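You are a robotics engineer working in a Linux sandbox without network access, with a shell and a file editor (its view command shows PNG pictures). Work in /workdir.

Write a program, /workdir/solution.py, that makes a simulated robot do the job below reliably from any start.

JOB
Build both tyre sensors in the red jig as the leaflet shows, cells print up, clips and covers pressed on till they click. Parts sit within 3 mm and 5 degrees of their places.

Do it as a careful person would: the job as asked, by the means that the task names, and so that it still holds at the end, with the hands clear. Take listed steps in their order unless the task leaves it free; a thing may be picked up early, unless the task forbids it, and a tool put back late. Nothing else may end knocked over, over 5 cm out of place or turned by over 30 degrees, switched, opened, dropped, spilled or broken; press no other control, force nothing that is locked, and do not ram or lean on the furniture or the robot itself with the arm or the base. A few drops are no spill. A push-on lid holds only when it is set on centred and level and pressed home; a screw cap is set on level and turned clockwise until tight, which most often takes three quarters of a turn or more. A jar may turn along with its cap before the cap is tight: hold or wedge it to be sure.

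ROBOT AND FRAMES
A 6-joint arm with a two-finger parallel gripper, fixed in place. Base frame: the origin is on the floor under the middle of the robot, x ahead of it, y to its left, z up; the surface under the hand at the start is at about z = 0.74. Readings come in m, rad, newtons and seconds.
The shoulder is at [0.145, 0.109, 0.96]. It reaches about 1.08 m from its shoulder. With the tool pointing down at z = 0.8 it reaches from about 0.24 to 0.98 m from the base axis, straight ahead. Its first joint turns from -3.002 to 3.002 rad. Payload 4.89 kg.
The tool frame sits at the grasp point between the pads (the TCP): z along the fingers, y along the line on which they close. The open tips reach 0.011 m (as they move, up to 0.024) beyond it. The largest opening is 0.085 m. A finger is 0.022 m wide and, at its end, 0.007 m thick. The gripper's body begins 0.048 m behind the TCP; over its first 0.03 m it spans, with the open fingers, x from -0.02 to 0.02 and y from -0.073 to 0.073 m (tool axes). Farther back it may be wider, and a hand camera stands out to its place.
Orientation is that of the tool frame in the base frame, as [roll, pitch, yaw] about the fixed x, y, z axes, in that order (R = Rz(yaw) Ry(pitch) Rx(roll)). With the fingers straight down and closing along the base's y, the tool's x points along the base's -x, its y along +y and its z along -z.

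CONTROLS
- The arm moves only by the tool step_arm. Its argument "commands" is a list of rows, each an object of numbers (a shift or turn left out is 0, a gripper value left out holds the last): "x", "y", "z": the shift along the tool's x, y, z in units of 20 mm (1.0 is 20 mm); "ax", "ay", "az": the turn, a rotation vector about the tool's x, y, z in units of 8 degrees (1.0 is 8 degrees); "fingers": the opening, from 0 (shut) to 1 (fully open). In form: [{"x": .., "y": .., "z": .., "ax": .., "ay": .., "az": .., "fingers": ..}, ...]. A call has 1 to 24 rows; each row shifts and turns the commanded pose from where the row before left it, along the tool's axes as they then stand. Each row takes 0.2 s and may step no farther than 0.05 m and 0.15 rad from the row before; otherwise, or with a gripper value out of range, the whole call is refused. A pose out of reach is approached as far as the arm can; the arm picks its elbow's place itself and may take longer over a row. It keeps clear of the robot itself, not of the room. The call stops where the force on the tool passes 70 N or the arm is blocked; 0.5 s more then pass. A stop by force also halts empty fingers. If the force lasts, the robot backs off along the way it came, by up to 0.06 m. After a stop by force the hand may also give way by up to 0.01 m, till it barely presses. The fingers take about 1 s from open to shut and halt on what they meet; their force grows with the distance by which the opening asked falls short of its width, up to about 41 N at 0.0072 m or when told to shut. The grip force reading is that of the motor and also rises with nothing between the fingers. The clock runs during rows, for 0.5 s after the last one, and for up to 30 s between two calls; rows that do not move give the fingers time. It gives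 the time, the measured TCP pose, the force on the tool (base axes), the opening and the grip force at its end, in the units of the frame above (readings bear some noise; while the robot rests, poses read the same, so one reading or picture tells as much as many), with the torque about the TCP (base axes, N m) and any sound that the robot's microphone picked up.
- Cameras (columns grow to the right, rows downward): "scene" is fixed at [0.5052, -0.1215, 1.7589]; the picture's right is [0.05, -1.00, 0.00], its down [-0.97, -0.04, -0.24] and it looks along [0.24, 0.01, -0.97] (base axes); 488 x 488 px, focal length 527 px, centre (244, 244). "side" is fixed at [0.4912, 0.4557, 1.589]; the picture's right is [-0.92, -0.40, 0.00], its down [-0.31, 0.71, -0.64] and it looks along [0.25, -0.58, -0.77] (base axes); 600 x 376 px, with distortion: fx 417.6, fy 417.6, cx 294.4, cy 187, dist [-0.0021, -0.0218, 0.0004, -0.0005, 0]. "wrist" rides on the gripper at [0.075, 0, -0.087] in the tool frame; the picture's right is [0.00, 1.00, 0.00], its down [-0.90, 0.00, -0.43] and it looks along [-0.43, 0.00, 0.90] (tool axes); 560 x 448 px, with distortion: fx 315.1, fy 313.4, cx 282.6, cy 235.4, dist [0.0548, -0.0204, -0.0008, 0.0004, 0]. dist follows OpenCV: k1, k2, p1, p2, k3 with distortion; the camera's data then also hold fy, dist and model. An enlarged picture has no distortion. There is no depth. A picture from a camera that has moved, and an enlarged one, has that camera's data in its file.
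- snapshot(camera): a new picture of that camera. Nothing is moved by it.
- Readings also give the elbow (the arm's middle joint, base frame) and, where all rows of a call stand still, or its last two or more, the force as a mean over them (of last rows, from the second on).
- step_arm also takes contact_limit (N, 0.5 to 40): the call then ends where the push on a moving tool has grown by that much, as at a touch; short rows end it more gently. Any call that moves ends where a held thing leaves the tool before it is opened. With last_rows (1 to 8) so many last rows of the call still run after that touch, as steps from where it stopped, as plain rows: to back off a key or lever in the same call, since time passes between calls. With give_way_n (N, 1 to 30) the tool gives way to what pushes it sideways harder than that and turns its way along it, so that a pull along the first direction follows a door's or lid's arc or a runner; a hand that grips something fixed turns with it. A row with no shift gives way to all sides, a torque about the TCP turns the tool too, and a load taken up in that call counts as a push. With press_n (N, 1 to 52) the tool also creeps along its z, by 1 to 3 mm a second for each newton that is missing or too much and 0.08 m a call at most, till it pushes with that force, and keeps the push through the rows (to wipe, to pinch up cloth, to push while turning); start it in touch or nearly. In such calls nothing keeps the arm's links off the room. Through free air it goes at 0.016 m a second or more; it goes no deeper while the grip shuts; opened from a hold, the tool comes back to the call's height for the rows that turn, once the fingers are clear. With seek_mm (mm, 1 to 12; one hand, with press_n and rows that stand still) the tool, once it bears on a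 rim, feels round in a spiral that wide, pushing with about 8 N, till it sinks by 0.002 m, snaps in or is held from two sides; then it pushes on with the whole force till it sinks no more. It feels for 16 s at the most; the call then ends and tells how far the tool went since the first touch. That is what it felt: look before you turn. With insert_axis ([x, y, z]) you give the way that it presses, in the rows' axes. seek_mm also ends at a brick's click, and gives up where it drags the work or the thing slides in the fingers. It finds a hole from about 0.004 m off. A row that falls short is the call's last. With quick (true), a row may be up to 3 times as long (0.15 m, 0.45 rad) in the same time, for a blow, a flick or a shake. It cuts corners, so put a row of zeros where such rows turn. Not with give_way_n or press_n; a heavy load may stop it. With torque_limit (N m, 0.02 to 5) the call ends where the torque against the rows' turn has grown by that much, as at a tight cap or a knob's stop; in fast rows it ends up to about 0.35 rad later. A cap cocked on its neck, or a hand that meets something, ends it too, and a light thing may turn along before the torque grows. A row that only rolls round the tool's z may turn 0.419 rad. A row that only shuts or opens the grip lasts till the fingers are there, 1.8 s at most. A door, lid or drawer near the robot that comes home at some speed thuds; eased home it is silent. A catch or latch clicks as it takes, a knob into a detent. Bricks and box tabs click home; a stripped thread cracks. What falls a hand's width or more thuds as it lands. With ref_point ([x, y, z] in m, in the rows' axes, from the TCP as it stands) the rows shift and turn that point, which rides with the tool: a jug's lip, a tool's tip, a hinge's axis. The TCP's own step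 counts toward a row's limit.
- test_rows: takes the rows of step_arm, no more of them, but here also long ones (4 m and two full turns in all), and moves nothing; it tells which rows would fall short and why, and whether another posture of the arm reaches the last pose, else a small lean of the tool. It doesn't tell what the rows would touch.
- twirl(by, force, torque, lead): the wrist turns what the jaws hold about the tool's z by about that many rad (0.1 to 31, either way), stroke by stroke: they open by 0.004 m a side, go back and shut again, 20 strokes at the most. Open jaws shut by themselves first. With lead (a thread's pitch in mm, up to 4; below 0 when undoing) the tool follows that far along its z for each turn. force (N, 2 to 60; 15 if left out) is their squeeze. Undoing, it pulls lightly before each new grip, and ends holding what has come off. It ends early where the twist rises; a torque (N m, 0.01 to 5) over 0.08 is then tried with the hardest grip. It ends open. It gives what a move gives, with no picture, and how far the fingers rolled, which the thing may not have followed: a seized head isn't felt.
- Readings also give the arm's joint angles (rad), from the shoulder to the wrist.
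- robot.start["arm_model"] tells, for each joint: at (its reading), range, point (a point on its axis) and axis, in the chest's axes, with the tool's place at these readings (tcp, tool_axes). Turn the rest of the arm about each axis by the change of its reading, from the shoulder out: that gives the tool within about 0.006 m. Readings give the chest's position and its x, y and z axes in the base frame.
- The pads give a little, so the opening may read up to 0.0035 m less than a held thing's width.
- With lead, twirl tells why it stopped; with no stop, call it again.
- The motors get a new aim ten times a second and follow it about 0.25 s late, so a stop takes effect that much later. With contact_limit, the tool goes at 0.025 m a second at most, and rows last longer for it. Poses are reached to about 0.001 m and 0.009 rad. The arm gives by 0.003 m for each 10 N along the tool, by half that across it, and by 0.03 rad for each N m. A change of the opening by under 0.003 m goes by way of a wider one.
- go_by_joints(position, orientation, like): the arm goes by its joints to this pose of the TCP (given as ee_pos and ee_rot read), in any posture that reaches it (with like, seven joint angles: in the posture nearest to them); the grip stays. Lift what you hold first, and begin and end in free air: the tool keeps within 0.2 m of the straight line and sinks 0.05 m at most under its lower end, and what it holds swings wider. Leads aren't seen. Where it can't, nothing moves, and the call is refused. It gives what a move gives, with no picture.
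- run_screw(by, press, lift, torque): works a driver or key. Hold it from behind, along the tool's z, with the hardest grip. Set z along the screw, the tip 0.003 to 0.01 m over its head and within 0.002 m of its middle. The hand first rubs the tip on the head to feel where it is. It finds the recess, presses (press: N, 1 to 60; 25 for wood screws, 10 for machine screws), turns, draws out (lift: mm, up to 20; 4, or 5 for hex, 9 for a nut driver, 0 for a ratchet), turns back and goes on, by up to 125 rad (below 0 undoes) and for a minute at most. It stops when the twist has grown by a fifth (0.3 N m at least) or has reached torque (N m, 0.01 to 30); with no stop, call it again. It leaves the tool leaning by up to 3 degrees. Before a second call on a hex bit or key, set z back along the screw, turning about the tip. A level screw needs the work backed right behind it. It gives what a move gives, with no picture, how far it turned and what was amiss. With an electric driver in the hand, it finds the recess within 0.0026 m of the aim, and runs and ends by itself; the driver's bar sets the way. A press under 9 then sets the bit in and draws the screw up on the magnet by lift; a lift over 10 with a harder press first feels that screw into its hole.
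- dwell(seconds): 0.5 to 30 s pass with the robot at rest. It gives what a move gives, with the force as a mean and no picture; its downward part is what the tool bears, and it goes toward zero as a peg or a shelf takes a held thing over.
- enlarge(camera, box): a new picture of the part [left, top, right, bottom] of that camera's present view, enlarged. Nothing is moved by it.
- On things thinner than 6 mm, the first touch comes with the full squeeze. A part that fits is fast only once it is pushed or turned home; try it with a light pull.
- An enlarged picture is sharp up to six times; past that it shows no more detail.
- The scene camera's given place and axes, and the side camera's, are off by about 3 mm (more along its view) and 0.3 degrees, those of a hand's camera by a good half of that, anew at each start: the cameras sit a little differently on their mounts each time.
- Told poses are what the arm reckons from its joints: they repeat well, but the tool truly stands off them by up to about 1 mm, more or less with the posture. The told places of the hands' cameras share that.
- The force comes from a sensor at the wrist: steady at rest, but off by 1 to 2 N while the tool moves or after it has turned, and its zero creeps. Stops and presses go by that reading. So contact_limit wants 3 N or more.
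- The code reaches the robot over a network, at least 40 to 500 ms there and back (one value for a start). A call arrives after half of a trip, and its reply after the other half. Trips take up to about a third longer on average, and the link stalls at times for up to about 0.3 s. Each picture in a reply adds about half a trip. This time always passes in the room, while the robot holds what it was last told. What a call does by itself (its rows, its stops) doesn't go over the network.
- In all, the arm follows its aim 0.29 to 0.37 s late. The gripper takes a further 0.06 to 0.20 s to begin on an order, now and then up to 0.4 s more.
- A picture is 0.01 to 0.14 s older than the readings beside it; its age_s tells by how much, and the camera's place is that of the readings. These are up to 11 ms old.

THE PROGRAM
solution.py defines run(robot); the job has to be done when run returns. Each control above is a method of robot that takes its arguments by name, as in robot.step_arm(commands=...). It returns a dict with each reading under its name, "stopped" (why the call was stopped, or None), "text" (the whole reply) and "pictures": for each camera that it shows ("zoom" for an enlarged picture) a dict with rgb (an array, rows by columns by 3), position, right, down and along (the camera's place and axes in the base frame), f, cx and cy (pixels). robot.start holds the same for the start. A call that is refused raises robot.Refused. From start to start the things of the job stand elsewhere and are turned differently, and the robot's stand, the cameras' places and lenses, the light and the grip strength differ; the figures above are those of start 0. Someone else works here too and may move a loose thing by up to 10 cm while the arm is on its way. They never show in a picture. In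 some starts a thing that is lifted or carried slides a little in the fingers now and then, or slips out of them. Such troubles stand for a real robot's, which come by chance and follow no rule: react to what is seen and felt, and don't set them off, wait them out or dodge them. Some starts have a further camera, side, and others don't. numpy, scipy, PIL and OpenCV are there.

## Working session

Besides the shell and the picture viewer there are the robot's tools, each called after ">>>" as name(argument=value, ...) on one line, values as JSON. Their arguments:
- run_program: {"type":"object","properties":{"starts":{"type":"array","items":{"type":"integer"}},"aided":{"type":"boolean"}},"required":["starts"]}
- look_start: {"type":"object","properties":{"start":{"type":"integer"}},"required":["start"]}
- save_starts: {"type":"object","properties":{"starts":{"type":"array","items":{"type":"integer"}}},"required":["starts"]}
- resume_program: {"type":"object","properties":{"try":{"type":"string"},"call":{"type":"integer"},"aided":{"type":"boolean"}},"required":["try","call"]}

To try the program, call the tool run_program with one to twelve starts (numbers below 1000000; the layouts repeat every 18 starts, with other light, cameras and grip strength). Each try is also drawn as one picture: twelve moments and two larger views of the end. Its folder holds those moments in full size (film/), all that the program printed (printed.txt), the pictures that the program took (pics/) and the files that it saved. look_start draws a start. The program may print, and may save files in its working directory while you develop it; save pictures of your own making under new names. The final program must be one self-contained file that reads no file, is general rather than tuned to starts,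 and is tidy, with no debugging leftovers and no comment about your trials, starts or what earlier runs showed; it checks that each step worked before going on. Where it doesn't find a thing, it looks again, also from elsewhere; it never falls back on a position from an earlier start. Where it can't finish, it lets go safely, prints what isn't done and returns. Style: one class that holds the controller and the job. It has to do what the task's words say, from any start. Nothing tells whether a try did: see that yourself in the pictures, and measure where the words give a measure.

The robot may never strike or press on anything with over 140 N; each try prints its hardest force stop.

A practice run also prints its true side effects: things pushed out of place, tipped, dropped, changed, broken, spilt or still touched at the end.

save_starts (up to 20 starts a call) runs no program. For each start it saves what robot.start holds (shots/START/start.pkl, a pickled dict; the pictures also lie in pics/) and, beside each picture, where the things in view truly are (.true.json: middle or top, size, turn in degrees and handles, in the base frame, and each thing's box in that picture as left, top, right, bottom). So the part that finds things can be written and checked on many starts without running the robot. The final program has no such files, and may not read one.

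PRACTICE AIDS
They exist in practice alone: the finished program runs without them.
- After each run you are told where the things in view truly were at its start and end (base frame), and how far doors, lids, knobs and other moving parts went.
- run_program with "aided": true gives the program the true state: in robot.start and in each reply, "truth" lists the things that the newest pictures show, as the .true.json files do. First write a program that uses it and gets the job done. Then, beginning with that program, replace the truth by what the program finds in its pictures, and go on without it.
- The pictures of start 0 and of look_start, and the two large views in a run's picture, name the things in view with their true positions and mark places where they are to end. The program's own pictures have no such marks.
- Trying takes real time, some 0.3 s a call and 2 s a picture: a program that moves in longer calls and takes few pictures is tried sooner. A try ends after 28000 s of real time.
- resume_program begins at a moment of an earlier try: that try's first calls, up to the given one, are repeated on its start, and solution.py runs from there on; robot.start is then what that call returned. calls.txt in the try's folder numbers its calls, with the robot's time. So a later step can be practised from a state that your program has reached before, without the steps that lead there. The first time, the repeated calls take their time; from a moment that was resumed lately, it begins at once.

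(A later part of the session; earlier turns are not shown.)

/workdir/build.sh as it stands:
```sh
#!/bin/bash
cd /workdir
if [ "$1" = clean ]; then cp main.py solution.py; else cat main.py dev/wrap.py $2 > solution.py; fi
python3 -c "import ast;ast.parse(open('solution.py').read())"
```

```bash
cd /workdir && sed -n 830,1240p main.py
```

```text
    def read_print(self, view, name, pose):
        """Turns a pose so that it agrees with the print on a cell or a cover, or with the slots in the stand."""
        if name not in ("cell", "cover", "stand") or pose[2, 2] ** 2 < 0.5:
            return pose
        middle = frame(KINDS[name].shape.middle)
        over, round_ = (middle @ turn(axis, 180) @ inv(middle) for axis in "xz")
        if name == "stand":
            ends = [self.brightness(view, pose, side * 54 + span(4, 0.5), (-23, -21, -19, 19, 21, 23), 12) for side in (1, -1)]
            return pose if np.percentile(ends[0], 15) < np.percentile(ends[1], 15) else pose @ round_
        pose = pose if pose[2, 2] > 0 else pose @ over
        if name == "cell":
            face = self.brightness(view, pose, span(7.5, 0.25), span(7.5, 0.25), 5)
            return pose if np.mean(face < 0.72 * np.median(face)) > 0.02 else pose @ over
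        upper, lower = (self.brightness(view, pose, span(24, 0.3), side * np.arange(0.5, 9, 0.3), 11) for side in (1, -1))
        if np.mean(np.r_[upper, lower] > 1.8 * np.median(np.r_[upper, lower])) < 0.04:
            return pose @ over
        return pose if upper.mean() > lower.mean() else pose @ round_

    # ------------------------------------------------------------ finding the things

    def named(self, *names):
        return [thing for thing in self.things if thing.name in names]

    def loose(self, name):
        return [thing for thing in self.named(name) if not thing.seated]

    @staticmethod
    def tones(view):
        logs = np.log(cv2.GaussianBlur(view.rgb.astype(np.float32), (0, 0), 0.7) + 6)
        return np.dstack([logs[..., 0] - logs[..., 1], logs[..., 2] - logs[..., 1], logs[..., 1]])

    def mat_tone(self, view):
        """The tone of the green bench mat in the whole view of a camera."""
        tones = self.tones(view)
        greenish = (tones[..., 0] < -0.08) & (tones[..., 1] < 0.08)
        return np.median(tones[greenish], 0) if greenish.mean() > 0.02 else np.float32([-0.22, -0.14, 4.75])

    def tone_masks(self, view):
        """Sorts the pixels by their colour against that of the bench mat nearby, whatever the light."""
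        if view.masks is None:
            tones = self.tones(view) - self.mat_tones[view.camera]
            mat = (np.abs(tones) < [0.13, 0.16, 0.7]).all(2).astype(np.float32)[..., None]
            sums = cv2.resize(np.dstack([tones * mat, mat]), None, fx=1 / 8, fy=1 / 8, interpolation=cv2.INTER_AREA)
            sums = cv2.GaussianBlur(sums, (0, 0), 4)
            tones -= cv2.resize(sums[..., :3] / (sums[..., 3:] + 0.01), tuple(map(int, view.size)))
            view.masks = {name: cv2.inRange(tones, low, high) for name, (low, high) in TONES.items()}
            plain = view.masks["mat"] | view.masks["red"] | view.masks["wood"]
            view.masks["other"] = cv2.morphologyEx(~plain, cv2.MORPH_OPEN, np.ones((3, 3), np.uint8))
        return view.masks

    def silhouette(self, view, points, grow=0.0):
        mask = np.zeros(view.rgb.shape[:2], np.uint8)
        hull = cv2.convexHull(np.clip(self.project(view, points), -5000, 5000).astype(np.int32))
        cv2.fillConvexPoly(mask, hull, 255)
        width = 2 * grow * view.f / np.linalg.norm(np.mean(points, 0) - view.pose[:3, 3])
        cv2.polylines(mask, [hull], True, 255, int(np.clip(width, 1, 500)))
        return mask

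    def arm_mask(self, view):
        """The pixels that the robot may cover."""
        mask = np.zeros(view.rgb.shape[:2], np.uint8)
        if view.camera == "wrist":
            v, u = np.indices(mask.shape)[:, ::4, ::4]
            points = self.on_level(view, np.c_[u.ravel(), v.ravel()], self.bench)
            covered = hidden(points, view.pose[:3, 3], view.screens, 3 * MM).reshape(u.shape)
            return cv2.resize(covered.astype(np.uint8) * 255, mask.shape[::-1], interpolation=cv2.INTER_NEAREST)
        joints = np.array(self.reply["joint angles"])[self.real_joints]
        places = self.forward(joints[None])[2][0]
        for pair in zip(places, places[1:]):
            mask |= self.silhouette(view, np.array(pair), 0.1)
        return mask | self.silhouette(view, apply(self.tool, hand(round(self.opening)).corners), 0.01)

    def blobs(self, view, mask, height, smallest, largest, join=3 * MM):
        """Outlines, on the plane at a height over the bench, of the patches of a mask with an area in bounds (mm²)."""
        pixel = np.linalg.norm(self.on_level(view, view.size / 2, self.bench) - view.pose[:3, 3]) / view.f
        mask = cv2.morphologyEx(mask, cv2.MORPH_CLOSE, np.ones((2 * max(1, round(join / pixel / 2)) + 1,) * 2, np.uint8))
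        found = []
        for contour in cv2.findContours(cv2.dilate(mask, np.ones((2, 2), np.uint8)), cv2.RETR_EXTERNAL, cv2.CHAIN_APPROX_NONE)[0]:
            points = self.on_level(view, contour[:, 0] - 0.5, self.bench + height)
            flat = (points[:, :2] / MM).astype(np.float32)
            area = cv2.contourArea(flat)
            if smallest < area < largest:
                middle, sides, _ = cv2.minAreaRect(flat)
                found.append(Record(points=points, area=area, sides=sorted(sides),
                                    middle=np.r_[np.array(middle) * MM, self.bench + height]))
        return sorted(found, key=lambda blob: -blob.area)

    def add(self, name, pose):
        self.things.append(Record(name=name, pose=pose, seated=False))
        return self.things[-1]

    def forget(self, thing):
        self.things = [other for other in self.things if other is not thing]

    def lose(self, thing):
        """Forgets a part, but for the places near which it is likely to be."""
        self.forget(thing)
        self.built = {step: other for step, other in self.built.items() if other is not thing}
        self.hints = [(thing.name, point) for point in (middle_of(thing), *((self.jig.pose @ nest)[:3, 3] for nest in NESTS))]

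    def missing(self, name):
        return len(self.named(name)) < (2 if name in PARTS else 1)

    def all_found(self):
        return not any(map(self.missing, KINDS))

    def find_furniture(self, view):
        """Finds the bench's outline, the jig, the parts stand and the leaflet, where they are not yet known."""
        masks = self.tone_masks(view)
        mats = [blob.points[:, :2] for blob in self.blobs(view, masks["mat"], 0, 2e4, 1e7)]
        if mats:
            known = [] if self.bench_outline is None else [self.bench_outline]
            self.bench_outline = cv2.convexHull(np.concatenate(mats + known).astype(np.float32))[:, 0]
        for name, length, width in (("jig", 240, 92), ("stand", 150, 84)):
            for blob in self.blobs(view, masks[KINDS[name].tone], 8 * MM, 0.4 * length * width, 1.5 * length * width, 8 * MM):
                if self.missing(name) and np.allclose(blob.sides, (width, length), atol=25) and self.on_bench(blob.middle):
                    close = self.look(view.camera, blob.points, 15 * MM)
                    fit = self.identify(close, name, blob.middle, 15)
                    if fit.quality > self.POOR_FIT:
                        self.add(name, self.read_print(close, name, fit.pose))
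        self.jig = next(iter(self.named("jig")), None)
        if self.jig and self.missing("leaflet"):
            self.find_leaflet(view, masks)

    def find_leaflet(self, view, masks):
        """The leaflet's foot is the long straight edge of the white sheet that is next to the jig."""
        sheets = self.blobs(view, masks["white"] & ~self.arm_mask(view), 0, 2e4, 1e7, 12 * MM)
        jig = self.jig.pose[:3, 3]
        feet = []
        for sheet in sheets:
            corners = cv2.approxPolyDP(cv2.convexHull(sheet.points[:, :2].astype(np.float32)), 0.006, True)[:, 0]
            feet += [(np.linalg.norm((a + b) / 2 - jig[:2]), a, b) for a, b in zip(corners, np.roll(corners, -1, 0))
                     if 0.38 < np.linalg.norm(b - a) < 0.46]
        if feet:
            distance, a, b = min(feet, key=lambda foot: foot[0])
            back = unit(b - a)[::-1] * [1, -1]
            back = back if back @ (a - jig[:2]) > 0 else -back
            if distance < 0.35:
                self.add("leaflet", frame([*(a + b) / 2, self.bench]) @ turn("z", np.arctan2(back[1], back[0]) / DEG))

    def on_bench(self, point, margin=0.0):
        return self.bench_outline is not None and cv2.pointPolygonTest(
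            self.bench_outline, (float(point[0]), float(point[1])), True) > margin

    def coverage(self, view, name, pose):
        """The share of a thing's outline that shows its colour."""
        place = self.silhouette(view, apply(pose, KINDS[name].shape.corners)) > 0
        return (self.tone_masks(view)[KINDS[name].tone][place] > 0).sum() / max(1, place.sum())

    def credible(self, view, name, fit, least):
        """Whether a fit is sure by its edges alone, or at least so good and of the right colour."""
        return fit.quality > self.SURE_FIT or (fit.quality > least and self.coverage(view, name, fit.pose) > 0.15)

    def convincing(self, view, name, fit):
        """Whether a fit is good enough to act on; a cell that shows no print may be a shell's pocket, and needs more."""
        blank = name == "cell" and fit.pose is not None and self.read_print(view, name, fit.pose)[2, 2] < -0.7
        return self.credible(view, name, fit, self.GOOD_FIT if blank else self.FAIR_FIT)

    def find_parts(self, view, by_colour=True):
        """Adds the parts in a picture that are not yet known, going by their colours or else by any odd patch."""
        covered = self.arm_mask(view)
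        for thing in self.named("leaflet") if by_colour else self.named("leaflet", "jig"):
            covered |= self.silhouette(view, apply(thing.pose, KINDS[thing.name].shape.corners), 3 * MM)
        for name, (height, smallest, largest) in BLOB_SIZES.items():
            what = KINDS[name]
            mask = self.tone_masks(view)[what.tone if by_colour else "other"] & ~covered
            alike = [name] if by_colour and what.tone != "grey" else PARTS
            for blob in self.blobs(view, mask, height * MM, smallest if by_colour else max(smallest, 130), largest):
                if (self.missing(name) and not self.taken(blob.middle, *alike, share=0.9 if blob.area < 100 else 0.6)
                        and self.on_bench(blob.middle, 10 * MM) and blob.sides[1] < 3 * what.shape.radius / MM):
                    self.examine(view.camera, name, blob.middle, 6 + 0.35 * what.shape.radius / MM, by_colour)

    def taken(self, point, *names, share=0.6):
        """Whether a known thing of one of these names lies at a place, within a share of its radius."""
        return any(np.linalg.norm((middle_of(thing) - point)[:2]) < share * KINDS[thing.name].shape.radius
                   for thing in self.named(*names))

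    def examine(self, camera, name, point, reach, likely=False):
        """Takes a close picture of a place and adds the part of that name, if one lies within `reach` mm.

        What a fixed camera leaves in doubt becomes a hint for the hand's camera.
        """
        if any(seen[:2] == (camera, name) and np.linalg.norm((seen[2] - point)[:2]) < 0.5 * reach * MM for seen in self.examined):
            return
        self.examined.append((camera, name, point))
        form = KINDS[name].shape
        view = self.look(camera, point[None], form.radius + reach * MM)
        point = self.sighted(view, point, 5 * MM)
        fit = self.identify(view, name, point, reach)
        sure = False
        if self.credible(view, name, fit, self.POOR_FIT):
            point, pose = apply(fit.pose, form.middle), self.read_print(view, name, fit.pose)
            if self.taken(point, name) or (name == "cover" and pose[2, 2] < 0 and self.is_shell(view, fit.pose)):
                return
            refuted = camera != "wrist" and any(np.linalg.norm(point - place) < 15 * MM for place in self.empty_places)
            likely, sure = True, self.convincing(view, name, fit) and not refuted
        if likely and self.viewpoint(point) is not None:
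            if sure:
                self.add(name, pose)
            elif camera != "wrist":
                self.hints.append((name, point))

    def is_shell(self, view, pose):
        """Whether the outline of a cover without print is that of a shell."""
        base = frame([*pose[:2, 3], self.support(pose[:3, 3])]) @ frame(rotation=level(pose)[:3, :3])
        fits = [self.fit_near(view, KINDS["shell"].shape, base @ turn("z", heading), 4, 2, (5, 5, 0.5, 0.5, 0.5, 5), view.screens)
                for heading in (0, 180)]
        return max(fit.quality for fit in fits) > self.FAIR_FIT

    def viewpoint(self, point):
        """A tool pose from which the hand's camera overlooks a place."""
        spot = frame([*point[:2], self.bench + 15 * MM])
        tools = np.array([spot @ turn("z", heading) @ turn("y", lean) @ shift(z=65) @ DOWN
                          for heading in range(0, 360, 45) for lean in (0, -20, -40)])
        costs = self.posture_costs(tools)
        for index in np.argsort(costs)[:np.isfinite(costs).sum()]:
            if self.room(hand(FULL_OPENING), tools[index], self.named("leaflet"), 0.02) > 0.01:
                return tools[index]
        return None

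    def search_near(self, name, point):
        """Searches the surroundings of a place for a part, with the hand's camera."""
        pose = self.viewpoint(point)
        if pose is not None:
            self.look_from(pose)
            self.find_parts(self.look("wrist"))
            if self.missing(name):
                self.examine("wrist", name, point, 50 if name == "cell" else 25)

    def look_from(self, pose):
        self.rise()
        self.set_fingers(FULL_OPENING)
        self.travel(pose)
        self.examined = []

    def survey(self, camera):
        """Searches a camera's view, whole and then piece by piece, until all things are found."""
        view = self.look(camera)
        self.find_furniture(view)
        if not self.jig:
            return
        self.find_parts(view)
        areas = [apply(stand.pose, KINDS["stand"].shape.corners) for stand in self.named("stand")]
        for corner in product((0.3, 0.05, 0.55), repeat=2):
            areas.append(self.on_level(view, (np.array(corner) + [[0, 0], [0.4, 0.4]]) * view.size, self.bench))
        pieces = []
        for points in areas:
            if any(map(self.missing, PARTS)) and self.on_bench(points.mean(0), -0.05):
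                pieces.append(self.look(camera, points, 10 * MM))
                self.find_parts(pieces[-1])
        for piece in pieces:
            self.find_parts(piece, by_colour=False)

    def lookout(self, reach, heading, height):
        """A pose of the hand, pointing down, given round the arm's base and over the bench."""
        base = self.arm.points[0]
        return frame([base[0], base[1], self.bench + height]) @ turn("z", heading) @ frame([reach, 0, 0]) @ DOWN

    def find(self):
        """Looks, from ever more places, until all things are found."""
        rounds = [(self.fixed_cameras, None), (self.fixed_cameras, self.lookout(0.42, 45, 0.25))]
        rounds += [(["wrist"], self.lookout(0.66, heading, 0.2)) for heading in (0, -28, 28)]
        self.examined = []
        for cameras, pose in rounds:
            if pose is not None and not self.all_found():
                self.look_from(pose)
            for camera in cameras:
                if not self.all_found():
                    self.survey(camera)
            while self.hints:
                name, point = self.hints.pop(0)
                if self.missing(name) and not self.taken(point, name):
                    self.search_near(name, point)

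    def stand_clear(self):
        """Takes the hand away from the work and out of the fixed cameras' view."""
        if self.held:
            self.put_away()
        self.look_from(self.lookout(0.42, -50, 0.25))

    # ------------------------------------------------------------ calibration

    def calibrate(self):
        """Learns where the hand's camera truly sits: it views the jig from several sides, then the fingers touch it."""
        form = KINDS["jig"].shape
        views, pose, reach, rises = [], self.jig.pose, 12, (-5, 0, 5)
        for nest, heading in ((1, 0), (1, -90), (0, 90), (0, 0)):
            self.travel(frame((pose @ NESTS[nest])[:3, 3]) @ turn("z", heading) @ shift(z=55) @ DOWN)
            views.append(self.look("wrist", apply(pose @ NESTS[nest], ring(90, 50, 0)), 18 * MM))
            fit = max((self.fit_near(views[-1], form, shift(z=rise) @ pose, reach, 2, (5, 5, 6, 0.5, 0.5, 2), views[-1].screens)
                       for rise in rises), key=lambda one: one.quality)
            reach, rises = 6, (0,)
            if fit.quality < 0.4:
                raise RuntimeError("the jig is not where it seemed to be")
            views[-1].seen, pose = fit.pose, fit.pose
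        pose, mount = self.reconcile(views, pose, self.mount @ self.corrections["wrist"])

        self.set_fingers(0)
        spot = frame((pose @ NESTS[0])[:3, 3]) @ turn("z", 90) @ DOWN @ shift(z=-tip(0))
        self.go(shift(z=9) @ spot)
        if not self.sink(spot[2, 3] - 8 * MM):
            raise RuntimeError("the fingers did not meet the jig")
        deeper = self.tool[2, 3] - spot[2, 3]
        self.rise()
        self.corrections["wrist"] = inv(self.mount) @ frame([0, 0, -deeper]) @ mount
        self.settle_on(frame([0, 0, deeper]) @ pose)
        self.calibrated = True

    def reconcile(self, views, jig, mount):
        """The level pose of the jig and the camera's mount that best explain the edges in all views."""
        sights = []
        for view in views:
            edges = self.measure_edges(view, KINDS["jig"].shape, view.seen, view.screens, 0.2 * MM)
            if edges is None:
                raise RuntimeError("the jig is out of sight")
            found = apply(inv(view.pose), edges.points + edges.across * edges.offset[:, None])
            sights.append((view.told @ inv(self.mount), apply(inv(view.seen), edges.points), found,
                           edges.across @ view.pose[:3, :3], np.sqrt(self.weigh(edges, 0.2 * MM))))

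        def poses(values):
            return (shift(*values[:3]) @ level(jig) @ turn("z", values[3]),
                    mount @ shift(*values[4:7]) @ turn("xyz", values[7:]))

        def misfit(values):
            errors = [values[2:3] / 6, values[4:] / [2, 2, 2, 0.25, 0.25, 0.25]]
            new_jig, new_mount = poses(values)
            for tool, points, found, across, weights in sights:
                local = apply(inv(tool @ new_mount) @ new_jig, points)
                errors.append(((local * found[:, 2:] / local[:, 2:] - found) * across).sum(1) * weights)
            return np.concatenate(errors)

        return poses(least_squares(misfit, np.zeros(10)).x)

    def settle_on(self, jig):
        """Moves all that the fixed cameras saw, and their places, so that they agree with the measured jig."""
        change = jig @ inv(level(self.jig.pose))
        for thing in self.things:
            thing.pose = change @ thing.pose
        told = self.cameras["scene"].told
        self.corrections["scene"] = inv(told) @ change @ told @ self.corrections["scene"]
        self.jig.pose = jig
        self.bench = jig[2, 3]

    # ------------------------------------------------------------ choosing a grip

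    def fits_between(self, name, grip, pose, others, clearance, spare):
        """Whether the fingers can close on, or open from, a part at a pose without meeting anything else."""
        tool = pose @ grip.pose
        for opening in (grip.width + 0.6, min(FULL_OPENING, grip.width + spare)):
            form = hand(opening)
            if apply(tool, form.corners)[:, 2].min() < self.bench + 0.8 * MM:
                return False
            if gap(form, tool, KINDS[name].shape, pose, MM) < 0 or self.room(form, tool, others, clearance) < clearance:
                return False
        return self.room(form, tool, self.named("leaflet"), 0.01) > 0.008

    def posture_costs(self, tools):
        """What speaks against each of some tool poses; infinite where the arm cannot work there."""
        lean = slant(-tools[:, 2, 2])
        costs = np.full(len(tools), np.inf)
        upright = np.flatnonzero(lean < self.MAX_LEAN)
        if len(upright):
            joints, reached = self.solve(tools[upright])
            reached &= self.solve(shift(z=50) @ tools[upright])[1]
            reached &= self.forward(joints)[2][:, 2:5, 2].min(1) > self.bench + 0.11
            strain = 4 * np.maximum(0, 0.6 - joints[:, 2]) + 0.15 * np.abs(joints[:, 5]) + 3 * np.maximum(0, np.abs(joints[:, 5]) - 2.6)
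            costs[upright] = np.where(reached, strain + (lean[upright] / 30) ** 2, np.inf)
        return costs

    def plan(self, thing, goals, seating):
        """The best grip that takes a part from where it lies to one of some poses, or None."""
        what = KINDS[thing.name]
        others = [other for other in self.things if other is not thing and other.name != "leaflet"]
        options = grips(thing.name)
        poses = np.array([grip.pose for grip in options])
        picks = np.array([self.posture_costs(thing.pose @ twin @ poses) for twin in what.twins])
        for failed in self.failed_grasps:
            steps = inv(failed) @ thing.pose @ np.array(what.twins)[:, None] @ poses
            picks += 3 * ((np.linalg.norm(steps[..., :3, 3], axis=-1) < 6 * MM) & (np.abs(steps[..., 1, 1]) > 0.95))
        useful = np.flatnonzero(np.isfinite(picks).any(0))
        puts = np.full((len(goals), len(options)), np.inf)
        drops = np.full(puts.shape, what.drop)
        for goal, put, drop in zip(goals, puts, drops):
            tools = goal @ poses[useful]
            if seating:
                put[useful] = slant(-tools[:, 2, 2]) / 8 - poses[useful, :3, 0] @ what.watch
            else:
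                lowest = [(hand(options[index].width).corners @ tool[2, :3]).min() + tool[2, 3] for index, tool in zip(useful, tools)]
                drop[useful] = np.maximum(0, (self.bench - np.array(lowest)) / MM + 1.5)
                put[useful] = np.where(drop[useful] < 28, drop[useful] / 6 + askew(thing.name, goal) / 25, np.inf)
                tools[:, 2, 3] += drop[useful] * MM
            put[useful] += self.posture_costs(tools)
        costs = np.array([grip.cost for grip in options]) + picks[:, None] + puts
        order = zip(*np.unravel_index(np.argsort(costs, axis=None)[:np.isfinite(costs).sum()], costs.shape))

        @lru_cache(maxsize=None)
        def can_put(goal, index):
            above = shift(z=drops[goal, index]) @ goals[goal]
            return self.fits_between(thing.name, options[index], above, others, 0.3 * MM, 5)

        @lru_cache(maxsize=None)
        def pick_room(twin, index):
            """The widest spare opening (mm) with which the fingers reach the part, and what a narrow one costs."""
            found = None
            for clearance, spare, penalty in ((0.3 * MM, 3, 4), (1.0 * MM, 5, 1.5), (2 * MM, 9, 0)):
                if not self.fits_between(thing.name, options[index], thing.pose @ what.twins[twin], others, clearance, spare):
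                    break
                found = spare, penalty
            return found

        best = None
```

```bash
cd /workdir && sed -n 1240,1660p main.py
```

```text
        best = None
        for twin, goal, index in order:
            if best and costs[twin, goal, index] > best.cost:
                break
            if pick_room(twin, index) and can_put(goal, index):
                spare, penalty = pick_room(twin, index)
                if best is None or costs[twin, goal, index] + penalty < best.cost:
                    best = Record(grip=options[index], twin=what.twins[twin], goal=goals[goal], drop=drops[goal, index],
                                  spare=spare, seating=seating, cost=costs[twin, goal, index] + penalty)
        return best

    def free_spot(self, thing):
        """The nearest place on the bench with room all round and well within reach."""
        spots = self.arm.points[0] * [1, 1, 0] + grid(np.arange(400, 800, 20), span(500, 20), [self.bench / MM])
        radius = np.linalg.norm((spots - self.arm.points[0])[:, :2], axis=1)
        spots = np.array([spot for spot in spots[(radius > 0.5) & (radius < 0.76)] if self.on_bench(spot, 0.06)])
        edges = np.concatenate([apply(other.pose, KINDS[other.name].shape.points[::5])
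                                for other in self.things if other is not thing])
        free = np.array([np.linalg.norm(edges[:, :2] - spot[:2], axis=1).min() for spot in spots])
        return spots[np.argmin(np.linalg.norm(spots - thing.pose[:3, 3], axis=1) + 10 * np.maximum(0, 0.1 - free))]

    def choose(self, thing, seat):
        """A plan that seats a part or, where that cannot be done well, lays it down in a better way; or None."""
        what = KINDS[thing.name]
        direct = None if seat is None else self.plan(thing, [seat], True)
        if direct and direct.cost < min(grip.cost for grip in grips(thing.name)) + 7:
            return direct
        spot = self.free_spot(thing)
        off = askew(thing.name, thing.pose)
        in_the_open = np.linalg.norm((spot - middle_of(thing))[:2]) < 35 * MM
        if direct and off < 10 and in_the_open:
            return direct
        upright = what.rests[:1] + (what.tipping if off > 30 else [])
        halfway = [rest for rest in what.rests[1:] if askew(thing.name, rest) < off - 30]
        as_it_is = [] if in_the_open else grounded(what.shape, [frame(rotation=thing.pose[:3, :3])])
        for attitudes in (upright, as_it_is, halfway):
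            goals = [frame(spot) @ turn("z", heading) @ attitude for heading in range(0, 360, 60) for attitude in attitudes]
            detour = self.plan(thing, goals, False) if goals else None
            if detour:
                return direct if direct and direct.cost < detour.cost + 3 else detour
        return direct

    # ------------------------------------------------------------ picking up

    def measure_lying(self, thing):
        """Measures a part with the hand's camera; forgets it if it is not there."""
        form = KINDS[thing.name].shape
        view = self.look("wrist", apply(thing.pose, form.corners), 10 * MM)
        centre = apply(thing.pose, form.middle)
        screens = self.screens(view, centre, thing)
        spin = 0 if len(KINDS[thing.name].twins) > 1 else 8
        fit = self.fit_near(view, form, thing.pose, 7, spin, (5, 5, 0.4, 0.5, 0.5, 5 if spin else 0.1), screens)
        if fit.quality < self.SURE_FIT or askew(thing.name, fit.pose) > 45:
            fit = max(fit, self.identify(view, thing.name, centre, 12, thing), key=self.merit)
        if not self.convincing(view, thing.name, fit):
            self.lose(thing)
            self.empty_places.append(centre)
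            raise RuntimeError(f"the {thing.name} is not where it was")
        thing.pose = self.read_print(view, thing.name, fit.pose)

    def plan_drag(self, thing):
        """A tool pose with the shut fingers on top of a part, and the way that takes the part into the open; or None."""
        form = KINDS[thing.name].shape
        others = [other for other in self.things if other is not thing]
        points = apply(thing.pose, form.points)
        around = np.array([turn("z", heading)[:3, 0] for heading in range(0, 360, 30)])

        def roominess(way):
            rooms = [self.room(form, frame(way * share + [0, 0, 6 * MM]) @ thing.pose, others, 0.02) for share in (0.2, 0.5, 1)]
            return sum(rooms) if self.on_bench(middle_of(thing) + way, 0.04) else -1

        for way, aside in product(sorted(around * 25 * MM, key=roominess, reverse=True)[:4], (0, 0.35, 0.7)):
            spot = middle_of(thing) + unit(way) * aside * form.radius
            beneath = np.linalg.norm((points - spot)[:, :2], axis=1) < 13 * MM
            spot[2] = points[beneath, 2].max(initial=spot[2])
            tools = np.array([frame(spot) @ turn("z", heading) @ turn("y", lean) @ DOWN @ shift(z=-tip(0))
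                              for heading in range(0, 360, 30) for lean in (0, -25)])
            costs = self.posture_costs(tools)
            for tool in tools[np.argsort(costs)[:np.isfinite(costs).sum()]]:
                if all(self.room(hand(0), frame(way * share) @ tool, others, MM) > 0.5 * MM for share in (0, 0.5, 1)):
                    return tool, way
        return None

    def drag(self, thing):
        """Draws a part that cannot be gripped where it lies a little way along, under the finger tips."""
        plan = self.plan_drag(thing)
        self.lose(thing)
        if plan:
            tool, way = plan
            self.set_fingers(0)
            self.travel(tool)
            self.go(shift(z=8) @ tool, step=15 * MM)
            self.sink(tool[2, 3] - 5 * MM)
            self.follow([self.tool] * 4 + [frame(way) @ self.tool], 2.5 * MM, press_n=6.0, insert_axis=self.downward())
            self.rise()

    def pick(self, thing, seat):
        """Grips a part and lifts it; gives the plan for it."""
        plan = self.choose(thing, seat)
        for _ in range(4):
            above = thing.pose @ plan.twin @ plan.grip.pose if plan else self.viewpoint(middle_of(thing))
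            if above is None:
                raise RuntimeError(f"the {thing.name} is out of reach")
            self.rise()
            self.set_fingers(max(plan.grip.width + 9, 45) if plan else FULL_OPENING)
            self.travel(above)
            self.measure_lying(thing)
            plan = self.choose(thing, seat)
            failures = sum(np.linalg.norm((failed[:3, 3] - middle_of(thing))[:2]) < 20 * MM for failed in self.failed_grasps)
            if plan is None or failures > 1:
                self.failed_grasps = []
                self.drag(thing)
                raise RuntimeError(f"no way to grip the {thing.name} where it lay")
            way, rotvec = difference(above, thing.pose @ plan.twin @ plan.grip.pose)
            if np.linalg.norm(rotvec) < 20 * DEG and np.linalg.norm(way) < 30 * MM:
                break
        thing.pose = thing.pose @ plan.twin
        grasp = thing.pose @ plan.grip.pose
        self.set_fingers(plan.grip.width + plan.spare)
        self.travel(grasp)
        self.go(shift(z=16) @ grasp, step=15 * MM)
        self.settle(shift(z=14) @ grasp, [0, 0, tip(plan.grip.width) * MM])
        self.failed_grasps.append(grasp)
        if self.sink(grasp[2, 3] - 0.2 * MM, 5.0) and self.tool[2, 3] > grasp[2, 3] + 1.2 * MM:
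            raise RuntimeError(f"the fingers met something on the way to the {thing.name}")
        self.set_fingers(plan.grip.width - self.SQUEEZE)
        if not -4.5 < self.opening - plan.grip.width < 2.5:
            self.set_fingers(max(self.opening, plan.grip.width) + plan.spare)
            raise RuntimeError(f"the fingers missed the {thing.name}")
        pose = inv(self.tool) @ thing.pose
        pose[1, 3] = inv(plan.grip.pose)[1, 3]
        self.held = Record(thing=thing, pose=pose, width=plan.grip.width)
        self.rise()
        self.failed_grasps = []
        return plan

    def measure_held(self, view, wary):
        """Measures how the part now sits in the fingers.

        Depth shows poorly, so a slide along the fingers counts only if it fits clearly better, or when wary of one.
        """
        name = self.held.thing.name
        form = KINDS[name].shape
        expected = self.tool @ self.held.pose
        pinch = apply(self.tool, [0, 0, (tip(self.held.width) - 2) * MM])
        spin = 0.1 if len(KINDS[name].twins) > 1 else 2
        best = NO_FIT
        for reach, step, swing, depth, prior in ((1.5, 0.5, 4, 0.5, expected), (7, 1.0, 40, 3, None)):
            needed = best.quality + 0.11 * (best.quality > self.SURE_FIT and not wary)
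            if needed > 1:
                break
            angle = step * MM / form.radius / DEG
            starts = [about(pinch, self.tool[:3, 1] * value * DEG) @ expected for value in span(swing, angle)]
            offsets = grid(span(reach, step), span(0.6, 0.6), span(0.7 * reach, step)) @ self.tool[:3, :3].T
            for pose in self.search(view, form, starts, offsets, 0.7 * step * MM, view.screens, keep=3):
                fit = self.refine(view, form, pose, (3, 0.7, depth, 1, 5, spin), view.screens, self.tool, prior)
                if fit.quality > max(needed, best.quality):
                    best = fit
        if best.quality < 0.45:
            raise RuntimeError(f"the {name} cannot be made out in the fingers")
        self.held.pose = inv(self.tool) @ best.pose

    # ------------------------------------------------------------ putting down

    def seat(self, name, nest):
        """Where a part belongs."""
        shell = self.built.get(("shell", nest)) if name != "shell" else None
        return (shell.pose if shell else self.jig.pose @ NESTS[nest]) @ KINDS[name].seat

    def measure_jig(self, view, nest):
        """Measures the jig, and the shell in one of its nests, as the arm in this posture sees them."""
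        members = [thing for thing in self.things if thing.seated]
        shell = self.built.get(("shell", nest))
        shown = [self.jig] + ([shell] if shell else [])
        form = combined([(KINDS[thing.name].shape, inv(self.jig.pose) @ thing.pose) for thing in shown])
        form.middle = NESTS[nest][:3, 3]
        screens = self.screens(view, apply(self.jig.pose, form.middle), *shown)
        fit = self.fit_near(view, form, self.jig.pose, 1.5, 0, (1, 1, 0.6, 0.05, 0.05, 0.2), screens)
        if fit.quality > self.POOR_FIT:
            change = fit.pose @ inv(self.jig.pose)
            for thing in [self.jig] + members:
                thing.pose = change @ thing.pose
        if shell:
            fit = self.refine(view, KINDS["shell"].shape, shell.pose, (0.2, 0.2, 0.05, 0.05, 0.05, 0.3), screens)
            if fit.quality > self.FAIR_FIT:
                shell.pose = fit.pose
            elif fit.quality < self.POOR_FIT / 2 and fit.share > self.IN_SIGHT / 2:
                for name in PARTS[::-1]:
                    if (name, nest) in self.built:
                        self.lose(self.built[name, nest])
                raise RuntimeError("the shell has left its nest")

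    def line_up(self, name, nest, wary=False):
        """Measures the held part and its seat in one picture; gives the tool pose that would seat it."""
        form = KINDS[name].shape
        seat = self.seat(name, nest)
        points = np.r_[apply(self.tool @ self.held.pose, form.corners), apply(seat, form.corners),
                       apply(seat, circle(44, 0))]
        view = self.look("wrist", points, 6 * MM)
        self.measure_held(view, wary)
        self.measure_jig(view, nest)
        return self.seat(name, nest) @ inv(self.held.pose)

    def let_go(self):
        held, self.held = self.held, None
        held.thing.pose = self.tool @ held.pose
        self.set_fingers(held.width + 5)
        self.rise()

    def lay_down(self, plan):
        """Lays the held part on the bench, to be gripped anew, and looks how it came to lie."""
        thing = self.held.thing
        goal = shift(z=plan.drop) @ plan.goal @ plan.grip.pose
        self.travel(goal)
        self.go(shift(z=12) @ goal, step=15 * MM)
        self.sink(goal[2, 3] - (0 if plan.drop > 2 else 3 * MM))
        self.let_go()
        self.lose(thing)
        self.search_near(*self.hints.pop(0))
        if self.missing(thing.name):
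            raise RuntimeError(f"the {thing.name} did not stay where it was laid")

    def put_away(self):
        """Lays the held part down as it hangs in the fingers: on a free place or, failing that, right below."""
        thing = self.held.thing
        self.rise()
        thing.pose = self.tool @ self.held.pose
        try:
            self.travel(frame((self.free_spot(thing) - middle_of(thing)) * [1, 1, 0]) @ self.tool)
        finally:
            if self.held:
                self.sink(self.bench)
                self.let_go()
                self.lose(thing)

    def headroom(self, goal):
        """How far above a tool pose the fingers come to rest on the jig or its parts."""
        for height in np.arange(0, 8, 0.25):
            if self.room(hand(self.held.width), shift(z=height) @ goal, [self.jig, *self.built.values()], MM) > 0:
                return height * MM
        return np.inf

    def fastened(self):
        """The clips and covers that are built in."""
        return [thing for thing in self.built.values() if KINDS[thing.name].clicks]

    def caught(self):
        """Whether the catch of the part at hand holds."""
        return self.catches > len(self.fastened())

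    def insert(self, name, nest):
        """Lowers the held part into its seat and lets go of it; aims anew if it meets a rim."""
        what = KINDS[name]

        def is_down():
            return (what.clicks and self.caught()) or self.tool[2, 3] < lowest + 1.1 * MM

        self.travel(self.seat(name, nest) @ inv(self.held.pose))
        goal = self.line_up(name, nest)
        self.go(self.raised(goal), step=15 * MM)
        for feel, wary in ((False, False), (True, False), (True, True)):
            self.go(shift(z=what.lead + 4) @ goal, step=15 * MM)
            goal = self.line_up(name, nest, wary)
            lowest = goal[2, 3] + self.headroom(goal)
            self.settle(shift(z=what.lead + 1.5) @ goal, apply(self.held.pose, [0, 0, 0]))
            self.sink(goal[2, 3] - 3 * MM)
            if feel and not is_down():
                self.press(15.0 if what.clicks else 8.0, seek_mm=3)
            elif what.clicks and not is_down():
                self.press(15.0)
            if is_down():
                self.let_go()
                return
        raise RuntimeError(f"the {name} does not go into its seat")

    def press_home(self, name, nest):
        """Presses a clip or a cover with the tips of the shut fingers, ever harder, until its catch holds."""
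        top = self.seat(name, nest) @ shift(-2, 0, KINDS[name].shape.high[2] / MM) @ DOWN @ shift(z=-tip(0))
        tools = np.array([top, top @ turn("z", 180)])
        costs = self.posture_costs(tools) + [np.linalg.norm(difference(self.tool, tool)[1]) for tool in tools]
        top = tools[np.argmin(costs)]
        self.set_fingers(0)
        self.travel(top)
        self.go(shift(z=8) @ top, step=15 * MM)
        self.sink(top[2, 3] - 3 * MM)
        for force in (12.0, 25.0, 45.0):
            if not self.caught():
                self.press(force)
        self.rise()

    def sits(self, view, thing, nest):
        """Measures a part in a picture of its nest; tells whether it is in its seat."""
        form = KINDS[thing.name].shape
        seat = self.seat(thing.name, nest)
        spin = 0 if thing.name == "cell" else 4
        fit = self.fit_near(view, form, seat, 2.5, spin, (1, 1, 1, 3, 3, 3 if spin else 0.1),
                            self.screens(view, seat[:3, 3], thing))
        thing.pose = self.read_print(view, thing.name, fit.pose) if thing.name == "cell" else fit.pose
        return fit.quality > self.FAIR_FIT and self.is_in(thing, seat)

    @staticmethod
    def is_in(thing, seat, slack=1.0):
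        """Whether a part, as last seen, is in a seat."""
        way, rotvec = difference(seat, thing.pose)
        return (np.linalg.norm(way[:2]) < 2.2 * MM * slack and abs(way[2]) < 1.0 * MM * slack
                and slant(thing.pose[2, 2]) < 3 * slack and (thing.name == "cell" or abs(rotvec[2]) < 4.5 * DEG * slack))

    def check(self, thing, nest):
        """Looks at a part that was let go in its seat, from a second side if in doubt; tells whether it sits."""
        shell = self.seat("shell", nest)
        points = apply(shell, KINDS["shell"].shape.corners if thing.name == "shell" else ring(92, 50, 5))
        self.set_fingers(FULL_OPENING if thing.name == "cover" else 60)
        for second in (False, True):
            if second:
                tools = np.array([shell @ turn("z", heading) @ shift(z=45) @ DOWN for heading in (45, 135, 225, 315)])
                self.travel(tools[np.argmin(self.posture_costs(tools))])
            view = self.look("wrist", points, 4 * MM)
            thing.pose = self.seat(thing.name, nest)
            self.measure_jig(view, nest)
            if self.sits(view, thing, nest):
                return True
        return False

    # ------------------------------------------------------------ the job

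    def under_valve(self, nest):
        """The loose parts that the valve of a shell in this nest would keep the fingers from."""
        valve = apply(self.seat("shell", nest), [0, 57 * MM, 0])
        return [thing for name in PARTS[1:] for thing in self.loose(name)
                if np.linalg.norm((apply(thing.pose, KINDS[name].shape.points) - valve)[:, :2], axis=1).min() < 30 * MM]

    def place(self, name, nest):
        """One try at a step of the leaflet; it may go into moving a part to where it can be gripped better."""
        if self.catches < len(self.fastened()):
            self.lose(self.fastened()[-1])
            raise RuntimeError("a catch has let go")
        if name == "shell" and self.under_valve(nest):
            self.lay_down(self.pick(self.under_valve(nest)[0], None))
            return
        if not self.loose(name):
            raise RuntimeError(f"no {name} was found")
        seat = self.seat(name, nest)
        thing = min(self.loose(name), key=lambda other: (self.room(KINDS[name].shape, other.pose, [self.jig], 1.0) // 0.01,
                                                         np.linalg.norm(other.pose[:3, 3] - seat[:3, 3])))
        if not self.is_in(thing, seat, 2.0):
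            plan = self.pick(thing, seat)
            if not plan.seating:
                self.lay_down(plan)
                return
            self.insert(name, nest)
        self.secure(thing, nest)
        thing.seated = True
        self.built[name, nest] = thing

    def secure(self, thing, nest):
        """Makes sure that a part sits and that its catch, if it has one, holds; else the step is begun anew."""
        clicks = KINDS[thing.name].clicks
        for _ in range(2):
            if clicks and not self.caught():
                self.press_home(thing.name, nest)
        sits = self.check(thing, nest)
        if clicks and self.caught():
            thing.pose = thing.pose if sits else self.seat(thing.name, nest)
        elif not sits:
            self.lose(thing)
            raise RuntimeError(f"the {thing.name} does not sit right")
        elif clicks:
            self.lay_down(self.pick(thing, None))
            raise RuntimeError(f"the {thing.name} did not click and was taken out again")

    def take_stock(self):
        """Finds anew everything that is loose."""
        if self.calibrated:
            self.stand_clear()
        self.things = [thing for thing in self.things if thing.seated or (thing is self.jig and self.calibrated)]
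        self.jig = next(iter(self.named("jig")), None)
        self.find()
        if not self.jig:
            raise RuntimeError("the jig was not found")
        if not self.calibrated:
            self.calibrate()

    def undone(self):
        return [step for step in STEPS if step not in self.built]

    def run(self):
        tries = Counter()
        fresh = False
        while self.undone() and tries[self.undone()[0]] < self.TRIES:
            name, nest = self.undone()[0]
            tries[name, nest] += 1
            try:
                if not fresh:
                    self.take_stock()
                    fresh = True
                self.place(name, nest)
            except self.setbacks as trouble:
                print(f"{name} {nest + 1}: {trouble}")
                fresh = False
        self.finish()

    def finish(self):
        """Leaves the hand empty and clear of the work, and tells what is not done."""
        try:
            self.stand_clear()
        except self.setbacks as trouble:
            print(f"While clearing the hand: {trouble}")
        undone = [f"{name} {nest + 1}" for name, nest in self.undone()]
        if self.catches < len(self.fastened()):
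            undone.append("a catch that has let go")
        print("Not done: " + ", ".join(undone) if undone else "Both sensors are built.")


def run(robot):
    SensorBuilder(robot).run()
```

```bash
cd /workdir && ./build.sh clean && cmp main.py solution.py && echo identical && md5sum solution.py && cp main.py dev/main_c6.py && grep -nE "open\(|np\.load|imread|imwrite|pickle|truth|\.save" solution.py; grep -n "print(" solution.py
```

```text
identical
a9e2df2c257c659421789a1188067a7f  solution.py
830:    def read_print(self, view, name, pose):
949:                        self.add(name, self.read_print(close, name, fit.pose))
985:        blank = name == "cell" and fit.pose is not None and self.read_print(view, name, fit.pose)[2, 2] < -0.7
1021:            point, pose = apply(fit.pose, form.middle), self.read_print(view, name, fit.pose)
1298:        thing.pose = self.read_print(view, thing.name, fit.pose)
1537:        thing.pose = self.read_print(view, thing.name, fit.pose) if thing.name == "cell" else fit.pose
1637:                print(f"{name} {nest + 1}: {trouble}")
1646:            print(f"While clearing the hand: {trouble}")
1650:        print("Not done: " + ", ".join(undone) if undone else "Both sensors are built.")
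```

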